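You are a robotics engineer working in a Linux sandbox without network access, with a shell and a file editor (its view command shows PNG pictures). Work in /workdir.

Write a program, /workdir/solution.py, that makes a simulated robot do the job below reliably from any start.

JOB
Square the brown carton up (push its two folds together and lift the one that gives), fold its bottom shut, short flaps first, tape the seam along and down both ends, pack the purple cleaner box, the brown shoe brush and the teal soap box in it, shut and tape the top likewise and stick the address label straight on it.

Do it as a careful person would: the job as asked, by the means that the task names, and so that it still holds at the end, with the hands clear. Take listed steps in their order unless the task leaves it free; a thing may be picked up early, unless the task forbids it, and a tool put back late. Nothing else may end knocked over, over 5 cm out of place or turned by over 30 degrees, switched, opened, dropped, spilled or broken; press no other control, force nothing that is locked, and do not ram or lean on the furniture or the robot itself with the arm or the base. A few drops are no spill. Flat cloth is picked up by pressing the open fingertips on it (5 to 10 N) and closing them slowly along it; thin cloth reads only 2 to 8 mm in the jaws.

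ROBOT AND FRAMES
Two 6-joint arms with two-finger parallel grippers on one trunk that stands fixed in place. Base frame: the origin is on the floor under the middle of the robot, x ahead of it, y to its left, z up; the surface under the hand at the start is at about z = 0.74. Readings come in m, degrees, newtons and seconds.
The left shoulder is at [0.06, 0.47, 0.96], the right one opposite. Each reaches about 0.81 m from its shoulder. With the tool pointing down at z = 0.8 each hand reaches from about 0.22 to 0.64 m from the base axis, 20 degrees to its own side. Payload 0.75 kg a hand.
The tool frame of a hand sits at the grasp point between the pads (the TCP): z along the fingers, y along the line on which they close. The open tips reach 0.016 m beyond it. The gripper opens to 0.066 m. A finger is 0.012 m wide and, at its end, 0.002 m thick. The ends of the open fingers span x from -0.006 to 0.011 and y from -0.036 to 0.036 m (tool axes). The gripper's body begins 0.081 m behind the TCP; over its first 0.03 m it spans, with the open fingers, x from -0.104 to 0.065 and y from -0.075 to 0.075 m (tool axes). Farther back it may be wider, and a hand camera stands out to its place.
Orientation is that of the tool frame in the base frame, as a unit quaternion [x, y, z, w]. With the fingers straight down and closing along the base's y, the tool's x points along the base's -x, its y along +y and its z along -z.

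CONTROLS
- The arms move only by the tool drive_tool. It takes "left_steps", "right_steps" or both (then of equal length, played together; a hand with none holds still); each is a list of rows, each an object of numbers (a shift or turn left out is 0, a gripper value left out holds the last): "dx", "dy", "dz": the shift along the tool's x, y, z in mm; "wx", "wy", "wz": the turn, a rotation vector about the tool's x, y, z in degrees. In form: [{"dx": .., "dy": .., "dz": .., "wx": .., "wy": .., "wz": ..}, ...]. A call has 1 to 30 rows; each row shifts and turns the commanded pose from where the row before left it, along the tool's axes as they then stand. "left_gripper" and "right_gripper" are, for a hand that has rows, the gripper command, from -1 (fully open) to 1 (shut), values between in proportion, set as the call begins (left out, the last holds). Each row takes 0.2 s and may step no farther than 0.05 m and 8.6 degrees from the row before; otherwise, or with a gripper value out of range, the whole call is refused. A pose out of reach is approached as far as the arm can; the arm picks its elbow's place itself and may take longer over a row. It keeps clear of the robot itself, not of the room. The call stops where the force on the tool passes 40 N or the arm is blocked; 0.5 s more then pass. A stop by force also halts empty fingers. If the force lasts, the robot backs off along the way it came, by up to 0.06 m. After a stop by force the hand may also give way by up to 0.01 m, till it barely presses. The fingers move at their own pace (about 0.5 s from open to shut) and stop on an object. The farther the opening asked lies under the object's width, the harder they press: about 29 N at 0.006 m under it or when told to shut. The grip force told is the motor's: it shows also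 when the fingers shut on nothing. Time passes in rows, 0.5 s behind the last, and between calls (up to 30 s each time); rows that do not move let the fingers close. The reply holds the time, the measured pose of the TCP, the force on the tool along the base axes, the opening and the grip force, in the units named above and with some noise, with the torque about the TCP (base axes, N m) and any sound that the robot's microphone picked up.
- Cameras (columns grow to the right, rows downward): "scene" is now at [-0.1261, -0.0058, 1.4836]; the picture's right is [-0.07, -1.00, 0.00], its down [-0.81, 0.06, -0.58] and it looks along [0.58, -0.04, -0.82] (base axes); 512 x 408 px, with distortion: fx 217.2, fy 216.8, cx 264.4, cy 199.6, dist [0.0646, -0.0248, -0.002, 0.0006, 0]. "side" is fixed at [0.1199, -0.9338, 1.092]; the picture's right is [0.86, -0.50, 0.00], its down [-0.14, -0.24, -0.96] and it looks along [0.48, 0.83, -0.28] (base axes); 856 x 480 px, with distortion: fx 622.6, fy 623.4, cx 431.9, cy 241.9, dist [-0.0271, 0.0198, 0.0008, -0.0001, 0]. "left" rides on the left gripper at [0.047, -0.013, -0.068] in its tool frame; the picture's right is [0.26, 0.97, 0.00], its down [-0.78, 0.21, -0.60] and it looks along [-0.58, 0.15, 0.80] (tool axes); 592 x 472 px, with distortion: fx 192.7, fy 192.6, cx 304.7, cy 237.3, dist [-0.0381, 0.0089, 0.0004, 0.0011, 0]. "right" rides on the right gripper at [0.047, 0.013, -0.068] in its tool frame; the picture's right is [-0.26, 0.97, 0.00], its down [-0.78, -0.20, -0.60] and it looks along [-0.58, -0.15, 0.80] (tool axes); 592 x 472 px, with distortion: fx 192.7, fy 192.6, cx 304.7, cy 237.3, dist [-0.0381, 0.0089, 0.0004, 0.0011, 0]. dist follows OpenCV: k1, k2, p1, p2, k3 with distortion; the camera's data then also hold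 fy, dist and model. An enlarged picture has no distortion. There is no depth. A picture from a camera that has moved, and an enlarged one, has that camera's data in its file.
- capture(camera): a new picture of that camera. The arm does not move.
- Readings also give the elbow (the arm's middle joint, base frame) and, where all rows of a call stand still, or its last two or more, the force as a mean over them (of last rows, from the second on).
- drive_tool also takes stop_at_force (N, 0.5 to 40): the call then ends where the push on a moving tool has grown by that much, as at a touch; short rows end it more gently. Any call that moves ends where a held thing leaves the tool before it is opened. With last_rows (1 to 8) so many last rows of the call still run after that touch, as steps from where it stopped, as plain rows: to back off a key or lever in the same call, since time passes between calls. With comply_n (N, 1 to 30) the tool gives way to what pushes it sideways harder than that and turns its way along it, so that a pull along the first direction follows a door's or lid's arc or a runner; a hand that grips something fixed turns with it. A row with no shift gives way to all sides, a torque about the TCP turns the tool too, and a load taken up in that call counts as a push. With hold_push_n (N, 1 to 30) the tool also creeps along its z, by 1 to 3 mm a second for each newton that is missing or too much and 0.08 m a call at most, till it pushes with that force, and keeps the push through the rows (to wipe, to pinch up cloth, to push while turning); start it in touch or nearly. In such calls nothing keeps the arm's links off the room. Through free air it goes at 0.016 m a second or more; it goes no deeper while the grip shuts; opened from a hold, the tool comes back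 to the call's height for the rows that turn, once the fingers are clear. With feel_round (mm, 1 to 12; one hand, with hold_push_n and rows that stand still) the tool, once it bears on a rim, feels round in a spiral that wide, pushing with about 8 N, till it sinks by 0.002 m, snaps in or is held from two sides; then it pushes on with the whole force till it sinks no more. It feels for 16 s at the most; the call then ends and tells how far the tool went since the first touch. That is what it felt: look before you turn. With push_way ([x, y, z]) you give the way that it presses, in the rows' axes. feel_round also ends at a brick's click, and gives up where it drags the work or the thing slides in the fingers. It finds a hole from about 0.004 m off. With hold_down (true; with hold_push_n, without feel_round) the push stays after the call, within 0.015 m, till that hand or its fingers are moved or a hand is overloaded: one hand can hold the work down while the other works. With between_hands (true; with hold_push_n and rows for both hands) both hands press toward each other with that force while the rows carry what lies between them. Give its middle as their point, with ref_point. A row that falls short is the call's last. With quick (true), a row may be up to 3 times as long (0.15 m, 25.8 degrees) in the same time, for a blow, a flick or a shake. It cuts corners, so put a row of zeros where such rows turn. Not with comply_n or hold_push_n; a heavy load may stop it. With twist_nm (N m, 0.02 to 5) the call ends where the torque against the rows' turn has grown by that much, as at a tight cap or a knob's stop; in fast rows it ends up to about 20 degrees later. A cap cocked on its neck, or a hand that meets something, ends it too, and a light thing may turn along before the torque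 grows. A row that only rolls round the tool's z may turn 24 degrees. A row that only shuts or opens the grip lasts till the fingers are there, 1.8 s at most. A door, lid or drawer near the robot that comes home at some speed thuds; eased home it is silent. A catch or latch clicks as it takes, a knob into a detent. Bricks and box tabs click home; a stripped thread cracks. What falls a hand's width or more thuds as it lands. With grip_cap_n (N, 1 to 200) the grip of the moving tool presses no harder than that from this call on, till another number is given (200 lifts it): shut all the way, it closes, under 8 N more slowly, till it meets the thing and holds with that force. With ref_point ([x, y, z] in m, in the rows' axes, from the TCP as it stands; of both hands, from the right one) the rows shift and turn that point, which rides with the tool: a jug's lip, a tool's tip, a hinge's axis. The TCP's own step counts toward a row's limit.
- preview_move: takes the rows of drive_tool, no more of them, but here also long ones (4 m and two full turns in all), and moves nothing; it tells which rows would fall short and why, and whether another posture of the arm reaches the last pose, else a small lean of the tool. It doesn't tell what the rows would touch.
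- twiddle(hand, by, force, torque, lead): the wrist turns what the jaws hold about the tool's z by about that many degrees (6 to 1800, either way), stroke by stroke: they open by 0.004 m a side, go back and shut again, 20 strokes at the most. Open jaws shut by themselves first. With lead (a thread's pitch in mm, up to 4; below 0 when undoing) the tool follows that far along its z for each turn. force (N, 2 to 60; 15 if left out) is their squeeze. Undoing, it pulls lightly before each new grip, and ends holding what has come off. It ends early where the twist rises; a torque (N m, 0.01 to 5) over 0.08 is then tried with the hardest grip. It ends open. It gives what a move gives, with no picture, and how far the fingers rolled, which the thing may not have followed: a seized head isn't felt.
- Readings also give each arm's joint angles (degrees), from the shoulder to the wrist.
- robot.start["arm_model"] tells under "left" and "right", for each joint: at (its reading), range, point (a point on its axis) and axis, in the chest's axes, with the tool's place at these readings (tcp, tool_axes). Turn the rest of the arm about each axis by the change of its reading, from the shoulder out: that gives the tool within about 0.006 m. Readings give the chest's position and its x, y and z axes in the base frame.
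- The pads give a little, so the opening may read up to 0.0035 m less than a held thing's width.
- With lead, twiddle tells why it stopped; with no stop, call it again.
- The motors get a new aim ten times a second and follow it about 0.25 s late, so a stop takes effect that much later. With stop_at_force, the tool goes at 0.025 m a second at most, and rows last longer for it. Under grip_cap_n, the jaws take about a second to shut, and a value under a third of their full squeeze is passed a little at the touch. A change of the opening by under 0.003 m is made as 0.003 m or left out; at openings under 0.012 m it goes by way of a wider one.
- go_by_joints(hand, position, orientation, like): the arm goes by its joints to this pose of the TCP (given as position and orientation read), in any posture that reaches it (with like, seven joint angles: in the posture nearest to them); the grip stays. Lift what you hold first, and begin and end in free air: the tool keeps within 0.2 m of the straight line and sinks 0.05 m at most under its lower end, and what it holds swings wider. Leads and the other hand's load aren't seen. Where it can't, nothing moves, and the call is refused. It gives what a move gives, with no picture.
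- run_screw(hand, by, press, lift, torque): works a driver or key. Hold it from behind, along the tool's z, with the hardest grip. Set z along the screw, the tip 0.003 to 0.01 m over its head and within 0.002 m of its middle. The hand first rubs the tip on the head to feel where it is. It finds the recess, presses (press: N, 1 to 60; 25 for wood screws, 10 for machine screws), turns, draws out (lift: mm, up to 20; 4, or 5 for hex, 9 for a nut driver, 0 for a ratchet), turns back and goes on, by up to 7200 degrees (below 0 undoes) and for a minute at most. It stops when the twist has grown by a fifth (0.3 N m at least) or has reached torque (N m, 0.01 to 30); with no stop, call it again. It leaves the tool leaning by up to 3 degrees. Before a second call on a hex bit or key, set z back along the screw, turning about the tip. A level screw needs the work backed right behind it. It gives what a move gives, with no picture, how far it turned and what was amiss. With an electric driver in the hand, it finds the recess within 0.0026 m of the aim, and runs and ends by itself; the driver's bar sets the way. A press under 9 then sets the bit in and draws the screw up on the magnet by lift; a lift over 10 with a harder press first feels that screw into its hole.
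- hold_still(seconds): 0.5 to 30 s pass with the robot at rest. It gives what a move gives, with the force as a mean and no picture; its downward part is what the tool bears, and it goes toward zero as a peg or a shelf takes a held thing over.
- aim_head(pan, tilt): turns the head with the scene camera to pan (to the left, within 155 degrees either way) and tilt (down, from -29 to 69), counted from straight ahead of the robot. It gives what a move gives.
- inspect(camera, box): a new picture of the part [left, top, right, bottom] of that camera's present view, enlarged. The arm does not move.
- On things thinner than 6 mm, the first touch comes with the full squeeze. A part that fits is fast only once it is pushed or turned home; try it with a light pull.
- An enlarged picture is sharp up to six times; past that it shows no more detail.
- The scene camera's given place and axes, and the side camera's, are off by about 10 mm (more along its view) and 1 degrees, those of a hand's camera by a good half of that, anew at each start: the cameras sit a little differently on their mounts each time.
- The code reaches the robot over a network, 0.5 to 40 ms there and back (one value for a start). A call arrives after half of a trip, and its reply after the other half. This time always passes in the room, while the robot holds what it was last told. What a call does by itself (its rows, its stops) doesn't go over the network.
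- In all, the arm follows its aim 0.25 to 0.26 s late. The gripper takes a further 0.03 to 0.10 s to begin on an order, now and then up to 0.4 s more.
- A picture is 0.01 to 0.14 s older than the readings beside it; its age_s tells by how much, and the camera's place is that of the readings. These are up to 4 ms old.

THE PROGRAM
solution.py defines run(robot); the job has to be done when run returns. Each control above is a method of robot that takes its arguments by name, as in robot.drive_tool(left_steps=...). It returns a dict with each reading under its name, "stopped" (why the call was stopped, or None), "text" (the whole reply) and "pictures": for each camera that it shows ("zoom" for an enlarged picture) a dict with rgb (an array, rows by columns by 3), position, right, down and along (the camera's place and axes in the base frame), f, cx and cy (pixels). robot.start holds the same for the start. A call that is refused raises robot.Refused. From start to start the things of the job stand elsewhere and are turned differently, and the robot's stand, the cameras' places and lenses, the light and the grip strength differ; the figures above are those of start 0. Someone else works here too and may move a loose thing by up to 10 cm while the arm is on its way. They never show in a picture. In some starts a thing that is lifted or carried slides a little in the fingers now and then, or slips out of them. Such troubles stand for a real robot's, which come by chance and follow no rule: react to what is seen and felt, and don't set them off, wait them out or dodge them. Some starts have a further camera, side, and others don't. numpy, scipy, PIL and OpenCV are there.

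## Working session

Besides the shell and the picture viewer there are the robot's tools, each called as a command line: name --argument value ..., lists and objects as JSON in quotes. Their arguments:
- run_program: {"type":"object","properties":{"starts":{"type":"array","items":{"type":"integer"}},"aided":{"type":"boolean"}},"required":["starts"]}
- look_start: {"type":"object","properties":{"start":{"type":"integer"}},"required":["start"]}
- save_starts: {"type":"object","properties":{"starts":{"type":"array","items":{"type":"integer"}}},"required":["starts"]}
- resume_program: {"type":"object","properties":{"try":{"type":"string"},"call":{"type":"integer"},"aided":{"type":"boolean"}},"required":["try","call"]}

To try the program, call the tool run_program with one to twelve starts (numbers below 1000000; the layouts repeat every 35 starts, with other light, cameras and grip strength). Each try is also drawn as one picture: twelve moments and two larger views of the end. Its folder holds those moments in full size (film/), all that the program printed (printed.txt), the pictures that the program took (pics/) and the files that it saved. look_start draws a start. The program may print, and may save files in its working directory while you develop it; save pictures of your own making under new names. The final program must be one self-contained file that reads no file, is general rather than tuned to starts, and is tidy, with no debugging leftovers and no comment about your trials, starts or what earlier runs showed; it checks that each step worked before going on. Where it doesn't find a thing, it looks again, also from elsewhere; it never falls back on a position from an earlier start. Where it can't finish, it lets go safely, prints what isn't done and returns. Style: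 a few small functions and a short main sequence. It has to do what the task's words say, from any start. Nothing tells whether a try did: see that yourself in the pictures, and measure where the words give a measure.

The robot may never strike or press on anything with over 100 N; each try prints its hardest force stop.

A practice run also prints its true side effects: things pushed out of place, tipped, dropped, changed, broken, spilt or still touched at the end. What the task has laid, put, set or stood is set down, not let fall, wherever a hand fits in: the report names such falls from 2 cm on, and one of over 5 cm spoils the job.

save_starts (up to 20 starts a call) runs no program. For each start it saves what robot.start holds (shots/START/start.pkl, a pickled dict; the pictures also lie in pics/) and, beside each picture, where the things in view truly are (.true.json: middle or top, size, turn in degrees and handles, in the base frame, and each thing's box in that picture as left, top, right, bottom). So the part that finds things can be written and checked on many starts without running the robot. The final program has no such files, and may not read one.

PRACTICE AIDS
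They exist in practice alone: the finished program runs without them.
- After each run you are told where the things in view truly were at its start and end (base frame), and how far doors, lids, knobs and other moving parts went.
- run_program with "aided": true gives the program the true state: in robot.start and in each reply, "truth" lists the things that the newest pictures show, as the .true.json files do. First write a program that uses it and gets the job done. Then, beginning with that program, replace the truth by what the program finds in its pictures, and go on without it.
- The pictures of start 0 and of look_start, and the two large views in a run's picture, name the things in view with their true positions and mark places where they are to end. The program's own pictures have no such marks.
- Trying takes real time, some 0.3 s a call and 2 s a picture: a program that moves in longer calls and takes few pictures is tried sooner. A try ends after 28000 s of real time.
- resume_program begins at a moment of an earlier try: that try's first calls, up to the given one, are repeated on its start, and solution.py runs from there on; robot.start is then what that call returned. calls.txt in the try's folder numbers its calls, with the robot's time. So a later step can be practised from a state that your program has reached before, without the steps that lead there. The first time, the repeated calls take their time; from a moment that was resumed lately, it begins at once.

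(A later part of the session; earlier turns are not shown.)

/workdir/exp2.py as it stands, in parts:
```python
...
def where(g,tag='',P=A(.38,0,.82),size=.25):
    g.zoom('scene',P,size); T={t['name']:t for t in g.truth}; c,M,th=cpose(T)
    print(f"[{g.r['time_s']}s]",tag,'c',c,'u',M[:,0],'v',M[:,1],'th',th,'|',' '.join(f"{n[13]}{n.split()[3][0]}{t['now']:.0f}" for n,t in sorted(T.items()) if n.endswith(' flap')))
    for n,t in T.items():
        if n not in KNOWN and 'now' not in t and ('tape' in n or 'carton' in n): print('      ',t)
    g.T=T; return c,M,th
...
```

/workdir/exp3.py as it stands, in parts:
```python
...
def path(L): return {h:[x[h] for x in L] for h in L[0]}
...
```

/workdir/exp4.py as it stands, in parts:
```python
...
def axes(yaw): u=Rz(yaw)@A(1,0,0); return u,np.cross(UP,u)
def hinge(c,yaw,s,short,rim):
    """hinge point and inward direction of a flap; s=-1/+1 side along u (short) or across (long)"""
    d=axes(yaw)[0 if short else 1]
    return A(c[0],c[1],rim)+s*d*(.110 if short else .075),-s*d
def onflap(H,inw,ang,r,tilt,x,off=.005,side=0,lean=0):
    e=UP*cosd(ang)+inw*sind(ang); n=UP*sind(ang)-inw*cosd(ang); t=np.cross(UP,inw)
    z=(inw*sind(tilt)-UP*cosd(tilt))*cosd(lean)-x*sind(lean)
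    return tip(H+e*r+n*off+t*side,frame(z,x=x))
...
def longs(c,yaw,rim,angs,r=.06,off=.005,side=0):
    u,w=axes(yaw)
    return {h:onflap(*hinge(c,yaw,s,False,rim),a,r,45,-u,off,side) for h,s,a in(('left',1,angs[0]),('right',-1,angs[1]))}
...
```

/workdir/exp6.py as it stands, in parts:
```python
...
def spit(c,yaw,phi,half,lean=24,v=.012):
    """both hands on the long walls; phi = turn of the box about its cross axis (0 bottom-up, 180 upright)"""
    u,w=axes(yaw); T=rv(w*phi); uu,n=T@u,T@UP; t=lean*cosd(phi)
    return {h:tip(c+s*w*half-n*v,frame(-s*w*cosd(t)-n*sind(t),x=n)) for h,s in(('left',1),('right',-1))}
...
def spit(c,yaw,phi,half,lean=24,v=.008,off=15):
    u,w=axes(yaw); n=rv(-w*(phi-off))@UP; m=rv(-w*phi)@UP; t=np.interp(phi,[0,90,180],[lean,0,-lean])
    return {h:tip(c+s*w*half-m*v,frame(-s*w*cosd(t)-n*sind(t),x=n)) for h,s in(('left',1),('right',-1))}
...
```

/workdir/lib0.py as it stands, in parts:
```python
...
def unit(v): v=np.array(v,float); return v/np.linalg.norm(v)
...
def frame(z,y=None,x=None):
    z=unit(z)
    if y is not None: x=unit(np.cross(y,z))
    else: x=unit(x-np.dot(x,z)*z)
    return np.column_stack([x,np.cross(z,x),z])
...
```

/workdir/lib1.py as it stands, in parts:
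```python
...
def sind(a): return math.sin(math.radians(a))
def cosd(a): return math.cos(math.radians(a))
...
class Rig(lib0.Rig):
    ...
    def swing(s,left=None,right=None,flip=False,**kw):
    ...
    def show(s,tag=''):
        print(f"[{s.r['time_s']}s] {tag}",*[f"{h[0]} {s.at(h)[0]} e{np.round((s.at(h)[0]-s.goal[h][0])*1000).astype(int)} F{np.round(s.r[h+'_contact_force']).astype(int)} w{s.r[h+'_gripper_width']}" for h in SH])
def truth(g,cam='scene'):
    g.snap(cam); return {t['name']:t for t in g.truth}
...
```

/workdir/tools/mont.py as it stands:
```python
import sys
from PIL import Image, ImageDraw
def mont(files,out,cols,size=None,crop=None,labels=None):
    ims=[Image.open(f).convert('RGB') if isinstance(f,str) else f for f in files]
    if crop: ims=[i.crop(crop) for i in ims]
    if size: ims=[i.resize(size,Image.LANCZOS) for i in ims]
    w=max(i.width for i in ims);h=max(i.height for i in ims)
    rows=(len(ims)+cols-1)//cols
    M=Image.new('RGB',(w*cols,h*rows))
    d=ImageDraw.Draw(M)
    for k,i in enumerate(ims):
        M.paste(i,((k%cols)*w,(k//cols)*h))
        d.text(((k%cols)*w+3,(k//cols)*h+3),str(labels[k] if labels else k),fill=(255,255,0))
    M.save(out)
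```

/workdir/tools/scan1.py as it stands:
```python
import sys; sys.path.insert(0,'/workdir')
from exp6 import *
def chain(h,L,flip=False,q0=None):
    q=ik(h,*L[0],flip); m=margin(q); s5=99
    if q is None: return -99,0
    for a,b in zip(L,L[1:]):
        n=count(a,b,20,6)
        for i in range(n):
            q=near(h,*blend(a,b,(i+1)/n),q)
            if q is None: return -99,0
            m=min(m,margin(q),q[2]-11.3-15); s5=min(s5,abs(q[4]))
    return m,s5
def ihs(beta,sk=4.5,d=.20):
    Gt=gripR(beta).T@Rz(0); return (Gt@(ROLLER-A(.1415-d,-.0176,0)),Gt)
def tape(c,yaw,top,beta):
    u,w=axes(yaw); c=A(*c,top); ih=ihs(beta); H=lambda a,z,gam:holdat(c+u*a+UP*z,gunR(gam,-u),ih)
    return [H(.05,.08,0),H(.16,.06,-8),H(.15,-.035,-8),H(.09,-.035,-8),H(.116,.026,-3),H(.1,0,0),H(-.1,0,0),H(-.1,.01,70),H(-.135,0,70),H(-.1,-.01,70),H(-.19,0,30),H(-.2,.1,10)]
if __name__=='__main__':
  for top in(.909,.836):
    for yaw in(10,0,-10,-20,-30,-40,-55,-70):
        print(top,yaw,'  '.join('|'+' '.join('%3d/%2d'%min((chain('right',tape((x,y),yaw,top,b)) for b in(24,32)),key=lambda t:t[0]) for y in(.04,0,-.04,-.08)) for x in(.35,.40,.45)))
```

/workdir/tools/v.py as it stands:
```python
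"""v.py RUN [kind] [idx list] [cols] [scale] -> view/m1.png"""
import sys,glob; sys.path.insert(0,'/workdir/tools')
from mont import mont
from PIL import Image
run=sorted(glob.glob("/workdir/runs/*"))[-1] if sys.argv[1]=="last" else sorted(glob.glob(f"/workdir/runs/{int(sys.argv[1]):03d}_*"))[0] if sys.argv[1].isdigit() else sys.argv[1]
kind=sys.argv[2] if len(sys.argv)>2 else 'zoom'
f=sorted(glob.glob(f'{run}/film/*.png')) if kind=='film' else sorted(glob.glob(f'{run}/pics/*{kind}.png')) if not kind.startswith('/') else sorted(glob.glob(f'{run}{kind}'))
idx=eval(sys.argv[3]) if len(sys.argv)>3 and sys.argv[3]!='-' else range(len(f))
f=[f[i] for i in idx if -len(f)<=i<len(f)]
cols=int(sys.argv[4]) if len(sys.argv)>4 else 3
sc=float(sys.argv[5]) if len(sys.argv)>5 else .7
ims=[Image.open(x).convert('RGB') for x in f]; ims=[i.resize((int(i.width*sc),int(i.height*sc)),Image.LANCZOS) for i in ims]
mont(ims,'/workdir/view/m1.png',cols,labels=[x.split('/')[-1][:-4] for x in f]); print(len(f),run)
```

resume_program --try "052_start5" --call 299 --aided true

```text
start 5: the program ran to its end; ended at 373 s after 18 calls; force stops 1, the hardest at 40 N; side effects: pk carton is still touched; pk carton back is still touched; picture: runs/058_start5/film.png
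truly, at the start (base frame, m): brown carton middle [0.474, -0.001, 0.742], turned -88.0 degrees; purple cleaner box middle [0.288, 0.168, 0.761], turned -93.0 degrees; brown carton inside top [0.434, -0.002, 0.818], turned -88.0 degrees; brown shoe brush middle [0.436, 0.203, 0.756], turned -80.0 degrees; teal soap box middle [0.297, 0.042, 0.754], turned -168.0 degrees; address label middle [0.595, 0.175, 0.815], turned -94.0 degrees; brown carton front bottom flap middle [0.39, -0.003, 0.742], turned to 0.0 degrees (shut 90.0, open 0.0); brown carton back bottom flap middle [0.394, -0.153, 0.751], turned to 0.0 degrees (shut 90.0, open 0.0); brown carton left bottom flap middle [0.393, 0.032, 0.748], turned to 0.0 degrees (shut 90.0, open 0.0); brown carton left wall middle [0.473, 0.034, 0.748], turned to 2.0 degrees (shut 90.0, open 0.0); brown carton back wall middle [0.478, -0.151, 0.751], turned to 178.0 degrees (shut 90.0, open 0.0); label feeder middle [0.633, 0.172, 0.777], turned -94.0 degrees; brown carton left top flap middle [0.553, 0.036, 0.748], turned to 0.0 degrees (shut 90.0, open 0.0); brown carton front top flap middle [0.557, 0.001, 0.742], turned to 0.0 degrees (shut 90.0, open 0.0); brown carton back top flap middle [0.561, -0.149, 0.751], turned to 0.0 degrees (shut 90.0, open 0.0); folded teal t-shirt middle [0.428, 0.513, 0.771], turned -89.0 degrees
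truly, at the end (base frame, m): brown carton middle [0.36, -0.121, 0.787], turned 163.0 degrees; purple cleaner box middle [0.309, 0.352, 0.761], turned 179.0 degrees; brown carton inside top [0.383, -0.048, 0.748], turned 163.0 degrees; brown shoe brush middle [0.449, 0.349, 0.756], turned 1.0 degrees; teal soap box middle [0.568, 0.348, 0.754], turned -179.0 degrees; address label middle [0.595, 0.175, 0.815], turned -94.0 degrees; brown carton back wall middle [0.411, 0.024, 0.787], turned to 88.3 degrees (shut 90.0, open 0.0); brown carton back top flap middle [0.411, 0.023, 0.871], turned to 1.1 degrees (shut 90.0, open 0.0); brown carton front top flap middle [0.36, -0.122, 0.871], turned to -0.7 degrees (shut 90.0, open 0.0); brown carton front bottom flap middle [0.372, -0.085, 0.742], turned to 90.5 degrees (shut 90.0, open 0.0); brown carton back bottom flap middle [0.399, -0.013, 0.742], turned to 90.2 degrees (shut 90.0, open 0.0); brown carton right bottom flap middle [0.315, -0.028, 0.749], turned to 94.9 degrees (shut 90.0, open 0.0); brown carton left bottom flap middle [0.456, -0.07, 0.747], turned to 92.7 degrees (shut 90.0, open 0.0); brown carton right wall middle [0.279, -0.015, 0.787], turned to 91.7 degrees (shut 90.0, open 0.0); brown carton left wall middle [0.492, -0.082, 0.787], turned to 91.7 degrees (shut 90.0, open 0.0); brown carton right top flap middle [0.279, -0.015, 0.867], turned to 0.3 degrees (shut 90.0, open 0.0)
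truly, parts that move: brown carton front bottom flap turns from 90 (shut) to 0 (open) degrees: 0 at the start, 0 to 90.5 on the way, 90.5 at the end; brown carton back bottom flap turns from 90 (shut) to 0 (open) degrees: 0 at the start, 0 to 90.3 on the way, 90.2 at the end; brown carton left bottom flap turns from 90 (shut) to 0 (open) degrees: 0 at the start, 0 to 95.4 on the way, 92.7 at the end; brown carton left wall turns from 90 (shut) to 0 (open) degrees: 2 at the start, 2 to 91.7 on the way, 91.7 at the end; brown carton back wall turns from 90 (shut) to 0 (open) degrees: 178 at the start, 88.3 to 178 on the way, 88.3 at the end; brown carton left top flap turns from 90 (shut) to 0 (open) degrees: 0 at the start, 0 to 0 on the way, 0 at the end; brown carton front top flap turns from 90 (shut) to 0 (open) degrees: 0 at the start, -0.7 to 0.9 on the way, -0.7 at the end; brown carton back top flap turns from 90 (shut) to 0 (open) degrees: 0 at the start, 0 to 1.2 on the way, 1.1 at the end
state from /workdir/runs/052_start5/rig.pkl
[353.9s] start c [ 0.425 -0.046  0.861] u [ 0.95  -0.311 -0.001] v [-0.001  0.    -1.   ] th 91.7 | bb90 bt1 fb90 ft1 lb95 lt0 rb96
[357.4s] pre c [ 0.426 -0.046  0.861] u [ 0.95  -0.311  0.001] v [ 0.001 -0.001 -1.   ] th 91.7 | bb90 bt1 fb90 ft1 lb95 rb96 rt0
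[359.4s] squeezed l [0.469 0.051 0.852] e[18 20  0] F[-10  26   7] w0.0658 r [ 0.408 -0.136  0.85 ] e[  8 -12  -2] F[-14 -28  11] w0.0658
[359.4s] squeezed c [ 0.437 -0.041  0.861] u [ 0.947 -0.322  0.001] v [ 0.001 -0.001 -1.   ] th 91.7 | bb90 bt1 fb90 ft-1 lb95 rb96 rt0
[360.5s] 1 l [0.468 0.052 0.876] e[16 21  0] F[22  8 -8] w0.0658 r [ 0.406 -0.136  0.868] e[  5 -12  -8] F[  6 -11 -12] w0.0658
[360.5s] 1 c [ 0.435 -0.041  0.883] u [ 0.942 -0.334  0.005] v [ 0.021  0.046 -0.999] th 91.7 | bb90 bt1 fb90 ft-1 lb95 rb96 rt0
[363.5s] 5 l [0.43  0.046 0.917] e[20 19 -3] F[ 19   9 -11] w0.0658 r [ 0.368 -0.138  0.914] e[ 3 -7 -7] F[ -2 -15   8] w0.0658
[363.5s] 5 c [ 0.39  -0.041  0.918] u [ 0.478 -0.132  0.868] v [ 0.82  -0.286 -0.495] th 91.7 | bb90 bt1 fb90 ft-1 lb95 rb96 rt0
[366.7s] 9 l [0.422 0.042 0.906] e[18 16  5] F[-8 23  8] w0.0661 r [ 0.363 -0.142  0.893] e[  5 -10  -9] F[ -8 -18 -14] w0.0658
[366.7s] 9 c [ 0.383 -0.046  0.891] u [-0.47   0.151  0.87 ] v [ 0.829 -0.262  0.494] th 91.7 | bb90 bt1 fb90 ft-1 lb94 rb95 rt0
[369.7s] 13 l [0.404 0.045 0.838] e[11 17 -7] F[ 6 17  2] w0.0661 r [ 0.357 -0.142  0.839] e[  9 -14  -6] F[  4 -17   5] w0.0658
[369.7s] 13 c [ 0.383 -0.05   0.822] u [-0.965  0.263  0.007] v [0.037 0.109 0.993] th 91.7 | bb90 bt1 fb90 ft-1 lb93 lt0 rb95 rt0
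   STOP stopped in row 4 (left hand): the force on the tool passed its limit at 40 N (the readings are from after the stop); the commanded pose is now the measured one
HALT stopped in row 4 (left hand): the force on the tool passed its limit at 40 N (the readings are from after the stop); the commanded pose is now the measured one
```

```bash
cd /workdir; python3 tools/v.py 58 film "[3,6,8,10,11]" 3 0.75; tail -5 runs/058_start5/calls.txt
```

```text
5 /workdir/runs/058_start5
313 366.7 s inspect
314 369.7 s drive_tool
315 369.7 s inspect
316 370.9 s drive_tool
317 372.5 s drive_tool
```

View /workdir/runs/058_start5/film.png

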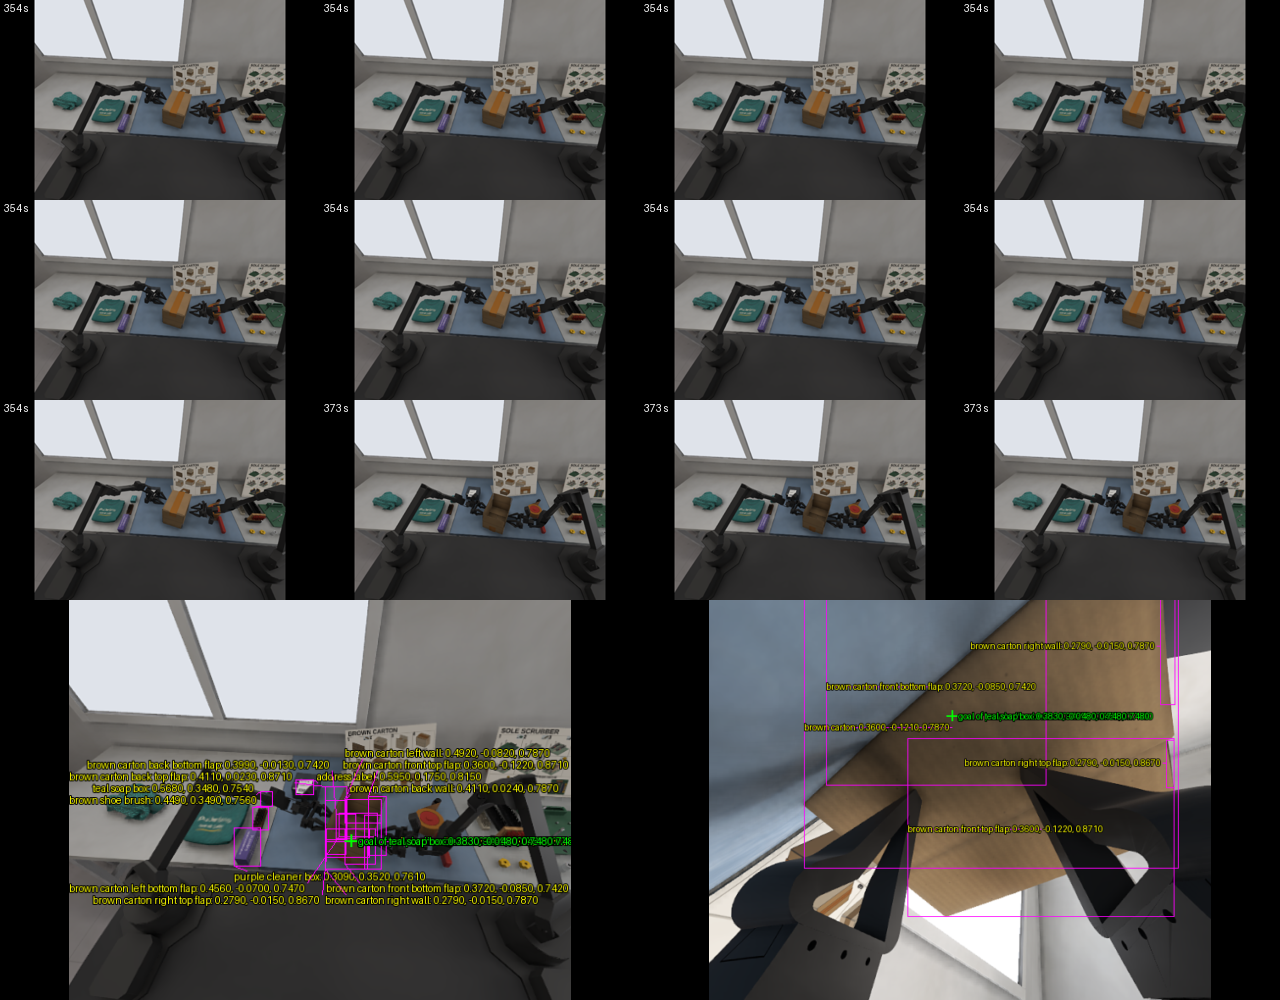

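```bash
cd /workdir
cat tools/scan2.py; python3 tools/layouts.py 2>/dev/null | cut -c1-170 | head -40
```

```text
import sys; sys.path.insert(0,'/workdir'); sys.path.insert(0,'/workdir/tools')
from scan1 import *
def reach(h,L): return max(np.linalg.norm(p-R[:,2]*.2-SH[h]) for p,R in L)
def AB(c,yaw,top,beta,d):
    u,w=axes(yaw); c=A(*c,top); ih=ihs(beta,d=d); H=lambda a,z,gam:holdat(c+u*a+UP*z,gunR(gam,-u),ih)
    return [H(.145,-.025,-5),H(.09,-.025,-5),H(.116,.026,0),H(.1,0,0),H(-.1,0,0)],[H(-.1,.025,68),H(-.14,0,68),H(-.1,-.015,68)]
for x in(.33,.38,.43):
  print('x',x)
  for yaw in(-15,-22,-29,-36,-43):
    s=''
    for y in(0,-.04,-.08,-.12):
        r=[];q=[]
        for top in(.909,.836):
          for b,d in((24,.205),(32,.19)):
            a,bb=AB((x,y),yaw,top,b,d); r.append((reach('right',a),reach('right',bb)))
            q.append((chain('right',a),max(chain('right',bb,f) for f in(0,1))))
        r=np.max(r,0); q=np.min(np.array(q),0)
        u,w=axes(yaw); c=A(x,y,.861)
        rl=reach('left',[spit(c,yaw,0,.1)['left']]); rf=reach('left',[longs(c,yaw,.907,(a,a))['left'] for a in(-18,90)])
        s+=' | %3d %3d %3d/%2d %3d/%2d L%3d %3d'%(r[0]*1000,r[1]*1000,*q[0],*q[1],rl*1000,rf*1000)
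    print(yaw,s)
```

```bash
cd /workdir; cat tools/scan1.py | head -30; cat tools/layouts.py; sed -i 's/for y in(0,-.04,-.08,-.12)/for y in(.04,0,-.04,-.08)/; s/for yaw in(-15,-22,-29,-36,-43)/for yaw in(0,-8,-15,-22,-29)/' tools/scan2.py; python3 tools/scan2.py
```

```text
import sys; sys.path.insert(0,'/workdir')
from exp6 import *
def chain(h,L,flip=False,q0=None):
    q=ik(h,*L[0],flip); m=margin(q); s5=99
    if q is None: return -99,0
    for a,b in zip(L,L[1:]):
        n=count(a,b,20,6)
        for i in range(n):
            q=near(h,*blend(a,b,(i+1)/n),q)
            if q is None: return -99,0
            m=min(m,margin(q),q[2]-11.3-15); s5=min(s5,abs(q[4]))
    return m,s5
def ihs(beta,sk=4.5,d=.20):
    Gt=gripR(beta).T@Rz(0); return (Gt@(ROLLER-A(.1415-d,-.0176,0)),Gt)
def tape(c,yaw,top,beta):
    u,w=axes(yaw); c=A(*c,top); ih=ihs(beta); H=lambda a,z,gam:holdat(c+u*a+UP*z,gunR(gam,-u),ih)
    return [H(.05,.08,0),H(.16,.06,-8),H(.15,-.035,-8),H(.09,-.035,-8),H(.116,.026,-3),H(.1,0,0),H(-.1,0,0),H(-.1,.01,70),H(-.135,0,70),H(-.1,-.01,70),H(-.19,0,30),H(-.2,.1,10)]
if __name__=='__main__':
  for top in(.909,.836):
    for yaw in(10,0,-10,-20,-30,-40,-55,-70):
        print(top,yaw,'  '.join('|'+' '.join('%3d/%2d'%min((chain('right',tape((x,y),yaw,top,b)) for b in(24,32)),key=lambda t:t[0]) for y in(.04,0,-.04,-.08)) for x in(.35,.40,.45)))
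import json,glob,sys,math,numpy as np,cv2
def things(s):
    T={}
    for f in glob.glob(f'/workdir/shots/{s}/pics/*.true.json'):
        for t in json.load(open(f))['things']: T[t['name']]=t
    return T
def rect(c,yaw,a0,a1,b0,b1):
    a=np.array([math.cos(math.radians(yaw)),math.sin(math.radians(yaw))]); b=np.array([-a[1],a[0]])
    return np.array([c[:2]+a*x+b*y for x,y in((a0,b0),(a1,b0),(a1,b1),(a0,b1))])
if __name__=='__main__':
    S=240; W,H=int(1.1*S),int(.62*S); out=np.full((H*7,W*5,3),255,np.uint8)
    for s in range(35):
        im=np.full((H,W,3),255,np.uint8); T=things(s)
        px=lambda P:np.int32(np.stack([(.35-P[...,1])*S,(.8-P[...,0])*S],-1))
        for y in(-.47,0): cv2.line(im,px(np.array([.18,y])),px(np.array([.8,y])),(225,225,225))
        for x in(.3,.5): cv2.line(im,px(np.array([x,.35])),px(np.array([x,-.75])),(225,225,225))
        col={'purple cleaner box':(160,40,140),'brown shoe brush':(20,50,100),'teal soap box':(150,150,0),'label feeder':(60,60,60),'address label':(220,220,220)}
        for n,t in T.items():
            if 'moves' in t or 'centre' not in t: continue
            c=np.array(t['centre']); a,b=t['size'][0]/2,t['size'][1]/2
            if n=='brown carton': cv2.fillPoly(im,[px(rect(c,t['yaw'],-.11,.26,-.121,.121))],(120,170,215))
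            elif n=='red tape gun':
                for r in((-.1535,-.025,-.029,-.006),(-.02,.087,-.044,.0625),(.08,.1535,-.0625,-.02)): cv2.fillPoly(im,[px(rect(c,t['yaw'],*r))],(40,40,220))
            elif n in col: cv2.fillPoly(im,[px(rect(c,t['yaw'],-a,a,-b,b))],col[n])
            else: cv2.polylines(im,[px(rect(c,t['yaw'],-a,a,-b,b))],True,(0,150,0))
        cv2.putText(im,str(s),(2,14),0,.5,(0,0,0)); cv2.rectangle(im,(0,0),(W-1,H-1),(0,0,0))
        out[s//5*H:s//5*H+H,s%5*W:s%5*W+W]=im
    cv2.imwrite('/workdir/view/m1.png',out)
x 0.33
0  | 621 376 -99/ 0  45/45 L312 390 | 600 340  13/31  45/48 L329 418 | 582 305  26/33  37/50 L350 448 | 565 272  32/37  29/53 L374 479
-8  | 588 435  21/18  38/50 L353 408 | 567 399  32/20  43/52 L369 435 | 549 363  36/23  47/55 L388 463 | 533 329  40/26  41/58 L410 494
-15  | 558 487  33/ 8  30/54 L390 425 | 538 450  39/11  36/56 L405 451 | 520 414  42/14  41/59 L424 479 | 505 378  46/17  45/61 L445 509
-22  | 529 537  41/ 1  21/58 L428 443 | 508 500  22/ 2  28/60 L443 469 | 491 463  38/ 5  34/62 L461 497 | 476 427  50/ 8  39/64 L482 526
-29  | 508 587  47/ 0   9/63 L465 470 | 486 549 -87/ 1  19/64 L480 490 | 467 512 -68/ 3  26/66 L499 516 | 450 475 -45/ 4  32/67 L519 545
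x 0.38
0  | 660 361 -99/ 0  46/40 L358 426 | 641 324 -99/ 0  43/42 L373 452 | 623 287 -99/ 0  35/44 L391 480 | 607 252 -99/ 0  27/45 L413 509
-8  | 626 420 -99/ 0  40/45 L399 445 | 607 383 -99/ 0  44/47 L413 470 | 590 345  20/29  44/49 L431 497 | 576 309  29/32  38/51 L451 525
-15  | 596 472  13/14  32/49 L437 463 | 578 434  26/17  38/51 L450 487 | 561 397  33/20  43/53 L467 513 | 547 360  37/23  48/55 L486 541
-22  | 566 524  28/ 5  24/53 L474 484 | 548 486  36/ 7  30/55 L488 506 | 532 448  40/10  36/57 L504 532 | 518 410  43/14  41/59 L523 559
-29  | 540 575  38/ 2  13/58 L512 513 | 520 536  43/ 0  22/59 L526 530 | 503 498  10/ 2  28/61 L542 551 | 489 460  40/ 5  34/62 L561 578
x 0.43
0  | 701 359 -99/ 0  46/35 L404 465 | 682 321 -99/ 0  43/37 L418 489 | 665 284 -99/ 0  34/38 L434 514 | 651 248 -99/ 0  26/38 L454 542
-8  | 667 411 -99/ 0  40/40 L446 485 | 649 372 -99/ 0  45/41 L459 507 | 633 334 -99/ 0  45/43 L475 532 | 620 296 -99/ 0  37/44 L493 559
-15  | 637 463 -99/ 0  34/44 L484 503 | 619 424 -99/ 0  39/46 L496 526 | 604 386  10/26  44/47 L511 550 | 591 348  20/29  44/49 L529 576
-22  | 606 515 -99/ 0  25/49 L522 527 | 589 476  18/13  32/50 L534 545 | 574 437  27/16  38/51 L549 569 | 562 399  33/20  43/53 L567 594
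-29  | 576 567  21/ 4  15/53 L559 556 | 559 528  31/ 4  23/54 L572 573 | 545 489  37/ 6  30/56 L587 591 | 532 450  40/10  36/57 L605 614
```

```bash
cd /workdir; cat > exp7.py <<'E'
from exp6 import *
def upright(g,tag=''):
    c,M,th=where(g,tag,A(.38,0,.82),.3); y=math.degrees(math.atan2(M[1,0],M[0,0])); return c,(y+90)%180-90
def spread(c,yaw,ang,up=0,inn=0):
    u,w=axes(yaw); P={}
    for h,s in(('left',1),('right',-1)):
        H,inw=hinge(c,yaw,s,False,Z+.093); p,R=onflap(H,inw,ang,.05,20,inw,np.interp(ang,[-50,0],[-.006,-.028])); P[h]=(p+UP*up+inw*inn-s*u*.02,R)
    return P
def splay(g,to=-95):
    c,yaw=upright(g,'start')
    g.swing(**spread(c,yaw,0,.06,.008),lg_=1,rg=1); g.go(**spread(c,yaw,0,0,.008),settle=1); upright(g,'pre')
    g.go(**path([spread(c,yaw,a) for a in np.linspace(0,to,8)]),mm=15); g.show(); upright(g,'out')
    g.r=g.robot.hold_still(seconds=3); g.go(**path([spread(c,yaw,-60),spread(c,yaw,-50,.1)])); upright(g,'off')
    g.go(right=(A(.35,-.28,1.0),None))
def pack(g,name,at,sx,shift,lean):
    T=truth(g); t=T[name]; c,yaw=upright(g,name); u,w=axes(yaw)
    a=axes((t['yaw']+90)%180-90)[0]; top=Z+t['size'][2]; p=A(*t['centre'][:2],max(top-.006,Z+.022))-a*shift; R=frame(-UP,x=-a*sx); op=gap(t['size'][1]+.016)
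    g.swing(left=(p+UP*.12,R),lg_=op); g.go(left=(p+UP*.04,R),settle=1); g.go(left=(p,R),mm=15,settle=1); g.go(lg_=1,wait=3); g.show('grip')
    g.go(left=(p+UP*.19,R)); R2=rv(-u*lean)@frame(-UP,x=-u*sx); q=A(*c[:2],p[2]+.011+.02*sind(lean))+u*(at[0]-shift)+w*at[1]; e=q-u*(at[0]-shift+sx*.022)
    g.swing(left=(e+UP*.17,R2)); g.go(left=(e+UP*.05,R2),settle=1,mm=25); upright(g,'in'); g.go(left=(q+UP*.03,R2),mm=10); g.go(left=(q,R2),mm=5,settle=1); g.show('down'); upright(g,'down'); print(g.T.get(name))
    g.go(lg_=gap(t['size'][1]+.006),wait=2); g.go(left=[(q-R2[:,2]*.05,R2),(q-R2[:,2]*.17,R2)],mm=25); upright(g,'out'); print(g.T.get(name))
E
cat > solution.py <<'E'
import sys
sys.path.insert(0,'/workdir')
from exp7 import *
@guard
def run(robot):
    g=Rig(robot); end=A(.365,0,Z+.048); half=.08; pre=.014
    g.go(**spit(end+UP*.04,-18,180,half-pre),mm=15); g.go(**spit(end+UP*.008,-18,180,half-pre),mm=5); g.show('down'); where(g,'down')
    g.go(**path([spit(end+UP*.008,-18,180,half+.02),spit(end+UP*.14,-18,180,half+.05)]),mm=20); where(g,'free')
    splay(g)
    pack(g,'purple cleaner box',(-.02,-.042),1,0,15)
    pack(g,'brown shoe brush',(-.045,.016),1,-.012,0)
    pack(g,'teal soap box',(.055,.016),-1,.018,0)
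    g.go(left=(A(.35,.25,1.0),None)); upright(g,'end')
E
```

```text
(no output)
```

resume_program --try "058_start5" --call 315 --aided true

```text
start 5: the program ran to its end; ended at 457 s after 65 calls; force stops 0; side effects: pk soap is still touched; picture: runs/059_start5/film.png
truly, at the start (base frame, m): brown carton middle [0.474, -0.001, 0.742], turned -88.0 degrees; purple cleaner box middle [0.288, 0.168, 0.761], turned -93.0 degrees; brown carton inside top [0.434, -0.002, 0.818], turned -88.0 degrees; brown shoe brush middle [0.436, 0.203, 0.756], turned -80.0 degrees; teal soap box middle [0.297, 0.042, 0.754], turned -168.0 degrees; address label middle [0.595, 0.175, 0.815], turned -94.0 degrees; brown carton front bottom flap middle [0.39, -0.003, 0.742], turned to 0.0 degrees (shut 90.0, open 0.0); brown carton back bottom flap middle [0.394, -0.153, 0.751], turned to 0.0 degrees (shut 90.0, open 0.0); brown carton left bottom flap middle [0.393, 0.032, 0.748], turned to 0.0 degrees (shut 90.0, open 0.0); brown carton left wall middle [0.473, 0.034, 0.748], turned to 2.0 degrees (shut 90.0, open 0.0); brown carton back wall middle [0.478, -0.151, 0.751], turned to 178.0 degrees (shut 90.0, open 0.0); label feeder middle [0.633, 0.172, 0.777], turned -94.0 degrees; brown carton left top flap middle [0.553, 0.036, 0.748], turned to 0.0 degrees (shut 90.0, open 0.0); brown carton front top flap middle [0.557, 0.001, 0.742], turned to 0.0 degrees (shut 90.0, open 0.0); brown carton back top flap middle [0.561, -0.149, 0.751], turned to 0.0 degrees (shut 90.0, open 0.0); folded teal t-shirt middle [0.428, 0.513, 0.771], turned -89.0 degrees
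truly, at the end (base frame, m): brown carton middle [0.332, -0.087, 0.787], turned 158.0 degrees; purple cleaner box middle [0.326, -0.05, 0.768], turned 161.0 degrees; brown carton inside top [0.361, -0.016, 0.748], turned 158.0 degrees; brown shoe brush middle [0.328, 0.011, 0.764], turned -22.0 degrees; teal soap box middle [0.568, 0.346, 0.947], turned -178.0 degrees; address label middle [0.595, 0.175, 0.815], turned -94.0 degrees; brown carton front top flap middle [0.322, -0.113, 0.858], turned to -48.7 degrees (shut 90.0, open 0.0); label feeder middle [0.633, 0.172, 0.777], turned -94.0 degrees; red tape gun middle [0.431, -0.36, 0.769], turned -1.0 degrees; folded teal t-shirt middle [0.428, 0.513, 0.771], turned -89.0 degrees; brown carton left top flap middle [0.467, -0.059, 0.867], turned to 0.0 degrees (shut 90.0, open 0.0); folded teal t-shirt middle [0.431, 0.517, 0.75], turned -91.0 degrees; brown carton back top flap middle [0.405, 0.079, 0.86], turned to -45.6 degrees (shut 90.0, open 0.0); brown carton left wall middle [0.467, -0.059, 0.787], turned to 91.7 degrees (shut 90.0, open 0.0); brown carton front bottom flap middle [0.347, -0.052, 0.742], turned to 90.3 degrees (shut 90.0, open 0.0); brown carton right top flap middle [0.26, 0.025, 0.867], turned to 0.3 degrees (shut 90.0, open 0.0)
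truly, parts that move: brown carton front bottom flap turns from 90 (shut) to 0 (open) degrees: 0 at the start, 0 to 90.5 on the way, 90.3 at the end; brown carton back bottom flap turns from 90 (shut) to 0 (open) degrees: 0 at the start, 0 to 90.3 on the way, 90.1 at the end; brown carton left bottom flap turns from 90 (shut) to 0 (open) degrees: 0 at the start, 0 to 95.4 on the way, 90 at the end; brown carton left wall turns from 90 (shut) to 0 (open) degrees: 2 at the start, 2 to 91.7 on the way, 91.7 at the end; brown carton back wall turns from 90 (shut) to 0 (open) degrees: 178 at the start, 88.3 to 178 on the way, 88.3 at the end; brown carton left top flap turns from 90 (shut) to 0 (open) degrees: 0 at the start, 0 to 0 on the way, 0 at the end; brown carton front top flap turns from 90 (shut) to 0 (open) degrees: 0 at the start, -89 to 0.9 on the way, -48.7 at the end; brown carton back top flap turns from 90 (shut) to 0 (open) degrees: 0 at the start, -83.5 to 1.2 on the way, -45.6 at the end
0.     1.   ] th 91.7 | bb90 bt-46 fb90 ft-49 lb92 lt0 rt0
[397.8s] purple cleaner box c [ 0.368 -0.007  0.787] u [-0.932  0.363  0.001] v [ 0.    -0.001  1.   ] th 91.7 | bb90 bt-46 ft-49 lt0 rb94 rt0
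[406.1s] grip l [0.311 0.353 0.779] e[2 1 3] F[ 9 -4  0] w0.0409 r [ 0.348 -0.282  0.998] e[-2 -2 -2] F[ 6  5 -1] w0.0
[412.7s] in c [ 0.368 -0.01   0.787] u [-0.928  0.373 -0.001] v [-0.001 -0.     1.   ] th 91.7 | bb90 bt-46 fb90 ft-49 lb92 rb94 rt0
[416.5s] down l [ 0.338 -0.036  0.791] e[ 4  3 -1] F[ 13 -14   4] w0.0409 r [ 0.347 -0.283  0.998] e[-3 -3 -2] F[ 5  2 -2] w0.0
[416.5s] down c [ 0.366 -0.019  0.787] u [-0.931  0.365 -0.   ] v [-0.  0.  1.] th 91.7 | bb90 bt-46 fb90 ft-49 lb90 rb90 rt0
{'name': 'purple cleaner box', 'centre': [0.332, -0.045, 0.773], 'size': [0.135, 0.042, 0.042], 'yaw': 159.0, 'tilt': 15, 'foot_top_z': [0.747, 0.799]}
[420.9s] out c [ 0.365 -0.014  0.787] u [-0.922  0.386  0.001] v [ 0.001 -0.     1.   ] th 91.7 | bb90 bt-46 fb90 ft-49 lt0 rb90 rt0
{'name': 'purple cleaner box', 'centre': [0.331, -0.037, 0.768], 'size': [0.135, 0.042, 0.042], 'yaw': 157.0, 'tilt': 0, 'foot_top_z': [0.747, 0.789]}
[420.9s] brown shoe brush c [ 0.365 -0.014  0.787] u [-0.922  0.386  0.001] v [ 0.001 -0.     1.   ] th 91.7 | bb90 bt-46 fb90 ft-49 lt0 rb90 rt0
[428.7s] grip l [0.46  0.349 0.767] e[-1  0  0] F[-3  0  5] w0.0392 r [ 0.347 -0.283  0.999] e[-3 -3 -1] F[ 4  2 -1] w0.0
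[436.2s] in c [ 0.365 -0.014  0.787] u [-0.922  0.386 -0.001] v [-0.  0.  1.] th 91.7 | bb90 bt-46 fb90 ft-49 lb90 lt0 rb90 rt0
[440.2s] down l [0.341 0.012 0.779] e[ 0 -1  1] F[-8 17  5] w0.0392 r [ 0.346 -0.283  1.   ] e[-4 -3  0] F[ 2  2 -2] w0.0
[440.2s] down c [ 0.364 -0.017  0.787] u [-0.925  0.38  -0.   ] v [-0.  0.  1.] th 91.7 | bb90 bt-46 fb90 ft-49 lb90 rb90 rt0
{'name': 'brown shoe brush', 'centre': [0.328, 0.012, 0.765], 'size': [0.104, 0.04, 0.033], 'yaw': -22.0, 'tilt': 2, 'foot_top_z': [0.747, 0.783]}
[444.2s] out c [ 0.364 -0.017  0.787] u [-0.925  0.38   0.001] v [ 0.001 -0.     1.   ] th 91.7 | bb90 bt-46 fb90 ft-49 lt0 rb90 rt0
{'name': 'brown shoe brush', 'centre': [0.328, 0.011, 0.764], 'size': [0.104, 0.04, 0.033], 'yaw': -22.0, 'tilt': 0, 'foot_top_z': [0.747, 0.78]}
[444.2s] teal soap box c [ 0.364 -0.017  0.787] u [-0.925  0.38   0.001] v [ 0.001 -0.     1.   ] th 91.7 | bb90 bt-46 fb90 ft-49 lt0 rb90 rt0
[455.6s] grip l [0.549 0.347 0.762] e[-1 -1  0] F[ 8 -2  9] w0.0441 r [ 0.346 -0.283  1.001] e[-4 -3  1] F[ 2  1 -1] w0.0
HALT swing left None
```

```bash
cd /workdir
cat >> exp7.py <<'E'
def within(h,p,R,lim=.585):
    for i in range(30):
        d=p-R[:,2]*.2-SH[h]
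        if np.linalg.norm(d)<=lim: break
        R=rv(unit(np.cross(R[:,2],d))*1.5)@R
    return p,R
ZS=Z+.089
def topshorts(c,yaw,a,up=0,out=0):
    u,w=axes(yaw); off=np.interp(a,[60,115],[.005,-.002])
    P={'left':onflap(*hinge(c,yaw,-1,True,ZS),a,.052,np.interp(a,[0,90],[35,28]),w,off,lean=20),'right':onflap(*hinge(c,yaw,1,True,ZS),a,.052,0,-w,off+np.interp(a,[0,60],[.008,0]),lean=20)}
    return {h:(p+UP*up+s*u*out,R) for (h,(p,R)),s in zip(P.items(),(-1,1))}
def both(c,yaw,dz,tilt=28,lean=12):
    u,w=axes(yaw); R=rv(u*lean)@frame(u*sind(tilt)-UP*cosd(tilt),x=-w); j=R[:,1]*np.sign(R[:,1]@u)
    return tip(A(c[0],c[1],ZS+.002+dz)+u*.055-w*.025-j*.033,R)
def fold_top(g):
    c,yaw=upright(g,'start'); S=lambda a,**k:topshorts(c,yaw,a,**k)
    g.swing(**S(-15,up=.06,out=.02),lg_=1,rg=1); g.go(**S(-15),settle=1); upright(g,'pre')
    g.go(**path([S(a) for a in np.linspace(0,115,7)]),mm=15); g.show('in'); upright(g,'in'); g.r=g.robot.hold_still(seconds=6)
    g.go(**path([S(90),S(80,up=.05)]),mm=30); c,yaw=upright(g,'off'); u,w=axes(yaw)
    L=lambda a,**k:longs(c,yaw,ZS+.004,(a,a),**k)
    g.swing(left=L(-55,r=.17)['left']); g.swing(right=both(c,yaw,.07),rg=-1); g.go(left=L(-72,r=.11)['left'],right=both(c,yaw,.04),settle=1); upright(g,'pre')
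    g.go(right=both(c,yaw,-.006),mm=8); g.show(); upright(g,'wedged')
    g.go(left=[L(a)['left'] for a in(-60,-40,-20,0)],mm=20); upright(g,'0')
    g.go(left=[L(a)['left'] for a in(20,40,55)],mm=12); g.show(); upright(g,'55')
    p,R=both(c,yaw,0); g.go(right=[(p-R[:,2]*.06-w*.01,R),(p-R[:,2]*.13-w*.05,R)],mm=25); upright(g,'out')
    g.swing(right=L(-45,r=.17)['right'],rg=1); g.go(right=L(-72,r=.11)['right'])
    g.go(right=[L(a)['right'] for a in(-60,-40,-20,0,20,40,55)],mm=20); upright(g,'both')
    g.go(**path([L(75),L(90),L(108)]),mm=10); g.r=g.robot.hold_still(seconds=8); g.show(); upright(g,'held')
    g.go(**path([L(70),L(30,r=.09)])); upright(g,'off')
E
cat > solution.py <<'E'
import sys
sys.path.insert(0,'/workdir')
from exp7 import *
@guard
def run(robot):
    g=Rig(robot); c,yaw=upright(g,'start'); u,w=axes(yaw); name='teal soap box'
    R2=frame(-UP,x=u); q=A(*c[:2],.762+.010)+u*(.055-.018)+w*.016; e=q-u*.015; W=lambda p:within('left',p,R2)
    g.swing(left=W(e+UP*.17)); g.go(left=W(e+UP*.05),settle=1,mm=25); upright(g,'in'); g.go(left=W(q+UP*.03),mm=10); g.go(left=W(q),mm=5,settle=1); g.show('down'); upright(g,'down'); print(g.T.get(name))
    g.go(lg_=gap(.051),wait=2); g.go(left=[W(q+UP*.05),W(q+UP*.17)],mm=25); upright(g,'out'); print(g.T.get(name))
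    fold_top(g)
E
```

```text
(no output)
```

```bash
cd /workdir; tail -2 runs/059_start5/calls.txt
```

```text
379 455.6 s drive_tool
380 457.4 s drive_tool
```

resume_program --try "059_start5" --call 380 --aided true

```text
start 5: the program ran to its end; ended at 526 s after 45 calls; force stops 0; side effects: none; picture: runs/060_start5/film.png
truly, at the start (base frame, m): brown carton middle [0.474, -0.001, 0.742], turned -88.0 degrees; purple cleaner box middle [0.288, 0.168, 0.761], turned -93.0 degrees; brown carton inside top [0.434, -0.002, 0.818], turned -88.0 degrees; brown shoe brush middle [0.436, 0.203, 0.756], turned -80.0 degrees; teal soap box middle [0.297, 0.042, 0.754], turned -168.0 degrees; address label middle [0.595, 0.175, 0.815], turned -94.0 degrees; brown carton front bottom flap middle [0.39, -0.003, 0.742], turned to 0.0 degrees (shut 90.0, open 0.0); brown carton back bottom flap middle [0.394, -0.153, 0.751], turned to 0.0 degrees (shut 90.0, open 0.0); brown carton left bottom flap middle [0.393, 0.032, 0.748], turned to 0.0 degrees (shut 90.0, open 0.0); brown carton left wall middle [0.473, 0.034, 0.748], turned to 2.0 degrees (shut 90.0, open 0.0); brown carton back wall middle [0.478, -0.151, 0.751], turned to 178.0 degrees (shut 90.0, open 0.0); label feeder middle [0.633, 0.172, 0.777], turned -94.0 degrees; brown carton left top flap middle [0.553, 0.036, 0.748], turned to 0.0 degrees (shut 90.0, open 0.0); brown carton front top flap middle [0.557, 0.001, 0.742], turned to 0.0 degrees (shut 90.0, open 0.0); brown carton back top flap middle [0.561, -0.149, 0.751], turned to 0.0 degrees (shut 90.0, open 0.0); folded teal t-shirt middle [0.428, 0.513, 0.771], turned -89.0 degrees
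truly, at the end (base frame, m): brown carton middle [0.318, -0.091, 0.787], turned 154.0 degrees; purple cleaner box middle [0.31, -0.055, 0.768], turned 151.0 degrees; brown carton inside top [0.352, -0.022, 0.748], turned 154.0 degrees; brown shoe brush middle [0.319, 0.013, 0.764], turned -27.0 degrees; teal soap box middle [0.411, -0.041, 0.761], turned 155.0 degrees; address label middle [0.595, 0.175, 0.815], turned -94.0 degrees; brown carton front top flap middle [0.331, -0.064, 0.856], turned to 52.3 degrees (shut 90.0, open 0.0); brown carton back top flap middle [0.375, 0.018, 0.856], turned to 52.4 degrees (shut 90.0, open 0.0); brown carton left top flap middle [0.42, -0.055, 0.83], turned to 88.0 degrees (shut 90.0, open 0.0); brown carton right top flap middle [0.287, 0.009, 0.83], turned to 88.0 degrees (shut 90.0, open 0.0); brown carton back wall middle [0.389, 0.045, 0.787], turned to 88.9 degrees (shut 90.0, open 0.0); brown carton left wall middle [0.454, -0.072, 0.787], turned to 91.1 degrees (shut 90.0, open 0.0); brown carton front bottom flap middle [0.335, -0.057, 0.742], turned to 90.1 degrees (shut 90.0, open 0.0); brown carton back bottom flap middle [0.372, 0.011, 0.742], turned to 90.1 degrees (shut 90.0, open 0.0); brown carton right wall middle [0.253, 0.026, 0.787], turned to 91.1 degrees (shut 90.0, open 0.0); brown carton left bottom flap middle [0.42, -0.055, 0.745], turned to 89.8 degrees (shut 90.0, open 0.0)
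truly, parts that move: brown carton front bottom flap turns from 90 (shut) to 0 (open) degrees: 0 at the start, 0 to 90.5 on the way, 90.1 at the end; brown carton back bottom flap turns from 90 (shut) to 0 (open) degrees: 0 at the start, 0 to 90.2 on the way, 90.1 at the end; brown carton left bottom flap turns from 90 (shut) to 0 (open) degrees: 0 at the start, 0 to 92.8 on the way, 89.8 at the end; brown carton left wall turns from 90 (shut) to 0 (open) degrees: 2 at the start, 2 to 91.7 on the way, 91.1 at the end; brown carton back wall turns from 90 (shut) to 0 (open) degrees: 178 at the start, 88.3 to 178 on the way, 88.9 at the end; brown carton left top flap turns from 90 (shut) to 0 (open) degrees: 0 at the start, 0 to 119.4 on the way, 88 at the end; brown carton front top flap turns from 90 (shut) to 0 (open) degrees: 0 at the start, -89 to 90.3 on the way, 52.3 at the end; brown carton back top flap turns from 90 (shut) to 0 (open) degrees: 0 at the start, -83.5 to 90.3 on the way, 52.4 at the end
b90 lt0 rb90
{'name': 'teal soap box', 'centre': [0.423, -0.034, 0.77], 'size': [0.07, 0.045, 0.028], 'yaw': 159.0, 'tilt': 6, 'foot_top_z': [0.752, 0.788]}
[470.4s] out c [ 0.364 -0.02   0.787] u [-0.934  0.357 -0.001] v [-0.001  0.     1.   ] th 91.7 | bb90 bt-46 fb90 ft-49 lb90 lt0 rt0
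{'name': 'teal soap box', 'centre': [0.423, -0.033, 0.761], 'size': [0.07, 0.045, 0.028], 'yaw': 160.0, 'tilt': 0, 'foot_top_z': [0.747, 0.775]}
[470.4s] start c [ 0.364 -0.02   0.787] u [-0.934  0.357 -0.001] v [-0.001  0.     1.   ] th 91.7 | bb90 bt-46 fb90 ft-49 lb90 lt0 rt0
[477.8s] pre c [ 0.364 -0.02   0.787] u [-0.934  0.357 -0.   ] v [-0.    -0.001  1.   ] th 91.7 | bb90 bt-46 ft-49 lb90 lt0 rb90 rt0
[481.2s] in l [0.304 0.006 0.828] e[ 3 -4 10] F[ 3 -5  6] w0.0 r [ 0.426 -0.045  0.829] e[4 3 9] F[ 0 -1  8] w0.0
[481.2s] in c [ 0.366 -0.021  0.787] u [-0.934  0.358  0.   ] v [-0. -0.  1.] th 91.7 | bb90 fb90 ft-49 lb90 lt117 rb90 rt108
[489.3s] off c [ 0.366 -0.021  0.787] u [-0.934  0.358 -0.   ] v [0.    0.001 1.   ] th 91.7 | bt-46 fb90 ft-49 lb90 lt70 rb90 rt65
[496.9s] pre c [ 0.366 -0.011  0.787] u [-0.912  0.411  0.001] v [ 0. -0.  1.] th 91.7 | bb90 bt-46 fb90 ft-49 lb90 lt70 rb90 rt65
[498.6s]  l [0.432 0.158 0.872] e[-2 -1 -2] F[-2  1  2] w0.0 r [ 0.38  -0.054  0.827] e[ 6 -3  4] F[2 2 8] w0.0651
[498.6s] wedged c [ 0.365 -0.011  0.787] u [-0.91   0.416  0.001] v [ 0. -0.  1.] th 91.7 | bb90 bt-46 fb90 ft-49 lb90 lt96 rb90 rt85
[501.2s] 0 c [ 0.365 -0.011  0.788] u [-0.909  0.416 -0.   ] v [-0.003 -0.006  1.   ] th 91.7 | bb90 bt6 fb90 ft-49 lb90 lt98 rb90 rt86
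[503.0s]  l [0.39  0.022 0.885] e[10  6  2] F[-10  22   6] w0.0 r [ 0.38  -0.056  0.824] e[ 6 -5  1] F[-1 -4  7] w0.0655
[503.0s] 55 c [ 0.366 -0.013  0.787] u [-0.906  0.424  0.001] v [ 0. -0.  1.] th 91.7 | bb90 bt51 fb90 ft-49 lb90 lt100 rb90 rt87
[505.0s] out c [ 0.358 -0.022  0.787] u [-0.898  0.44  -0.001] v [-0.001  0.     1.   ] th 91.7 | bb90 bt49 fb90 ft-49 lb90 lt88 rt85
[514.3s] both c [ 0.359 -0.022  0.787] u [-0.897  0.442 -0.001] v [-0.001  0.     1.   ] th 91.1 | bb90 bt50 fb90 ft58 lb90 lt88 rt88
[524.8s]  l [ 0.377 -0.001  0.846] e[ 1 -6 16] F[-1  2 18] w0.0 r [ 0.361 -0.044  0.845] e[ 5  3 14] F[-2 -2 15] w0.0
[524.8s] held c [ 0.359 -0.023  0.787] u [-0.897  0.442  0.002] v [ 0.002 -0.001  1.   ] th 91.1 | bb90 bt90 fb90 ft90 lb90 lt90 rb90 rt90
[526.1s] off c [ 0.354 -0.023  0.787] u [-0.898  0.441 -0.001] v [-0.001  0.     1.   ] th 91.1 | bb90 bt52 fb90 ft52 lb90 lt88 rt88
```

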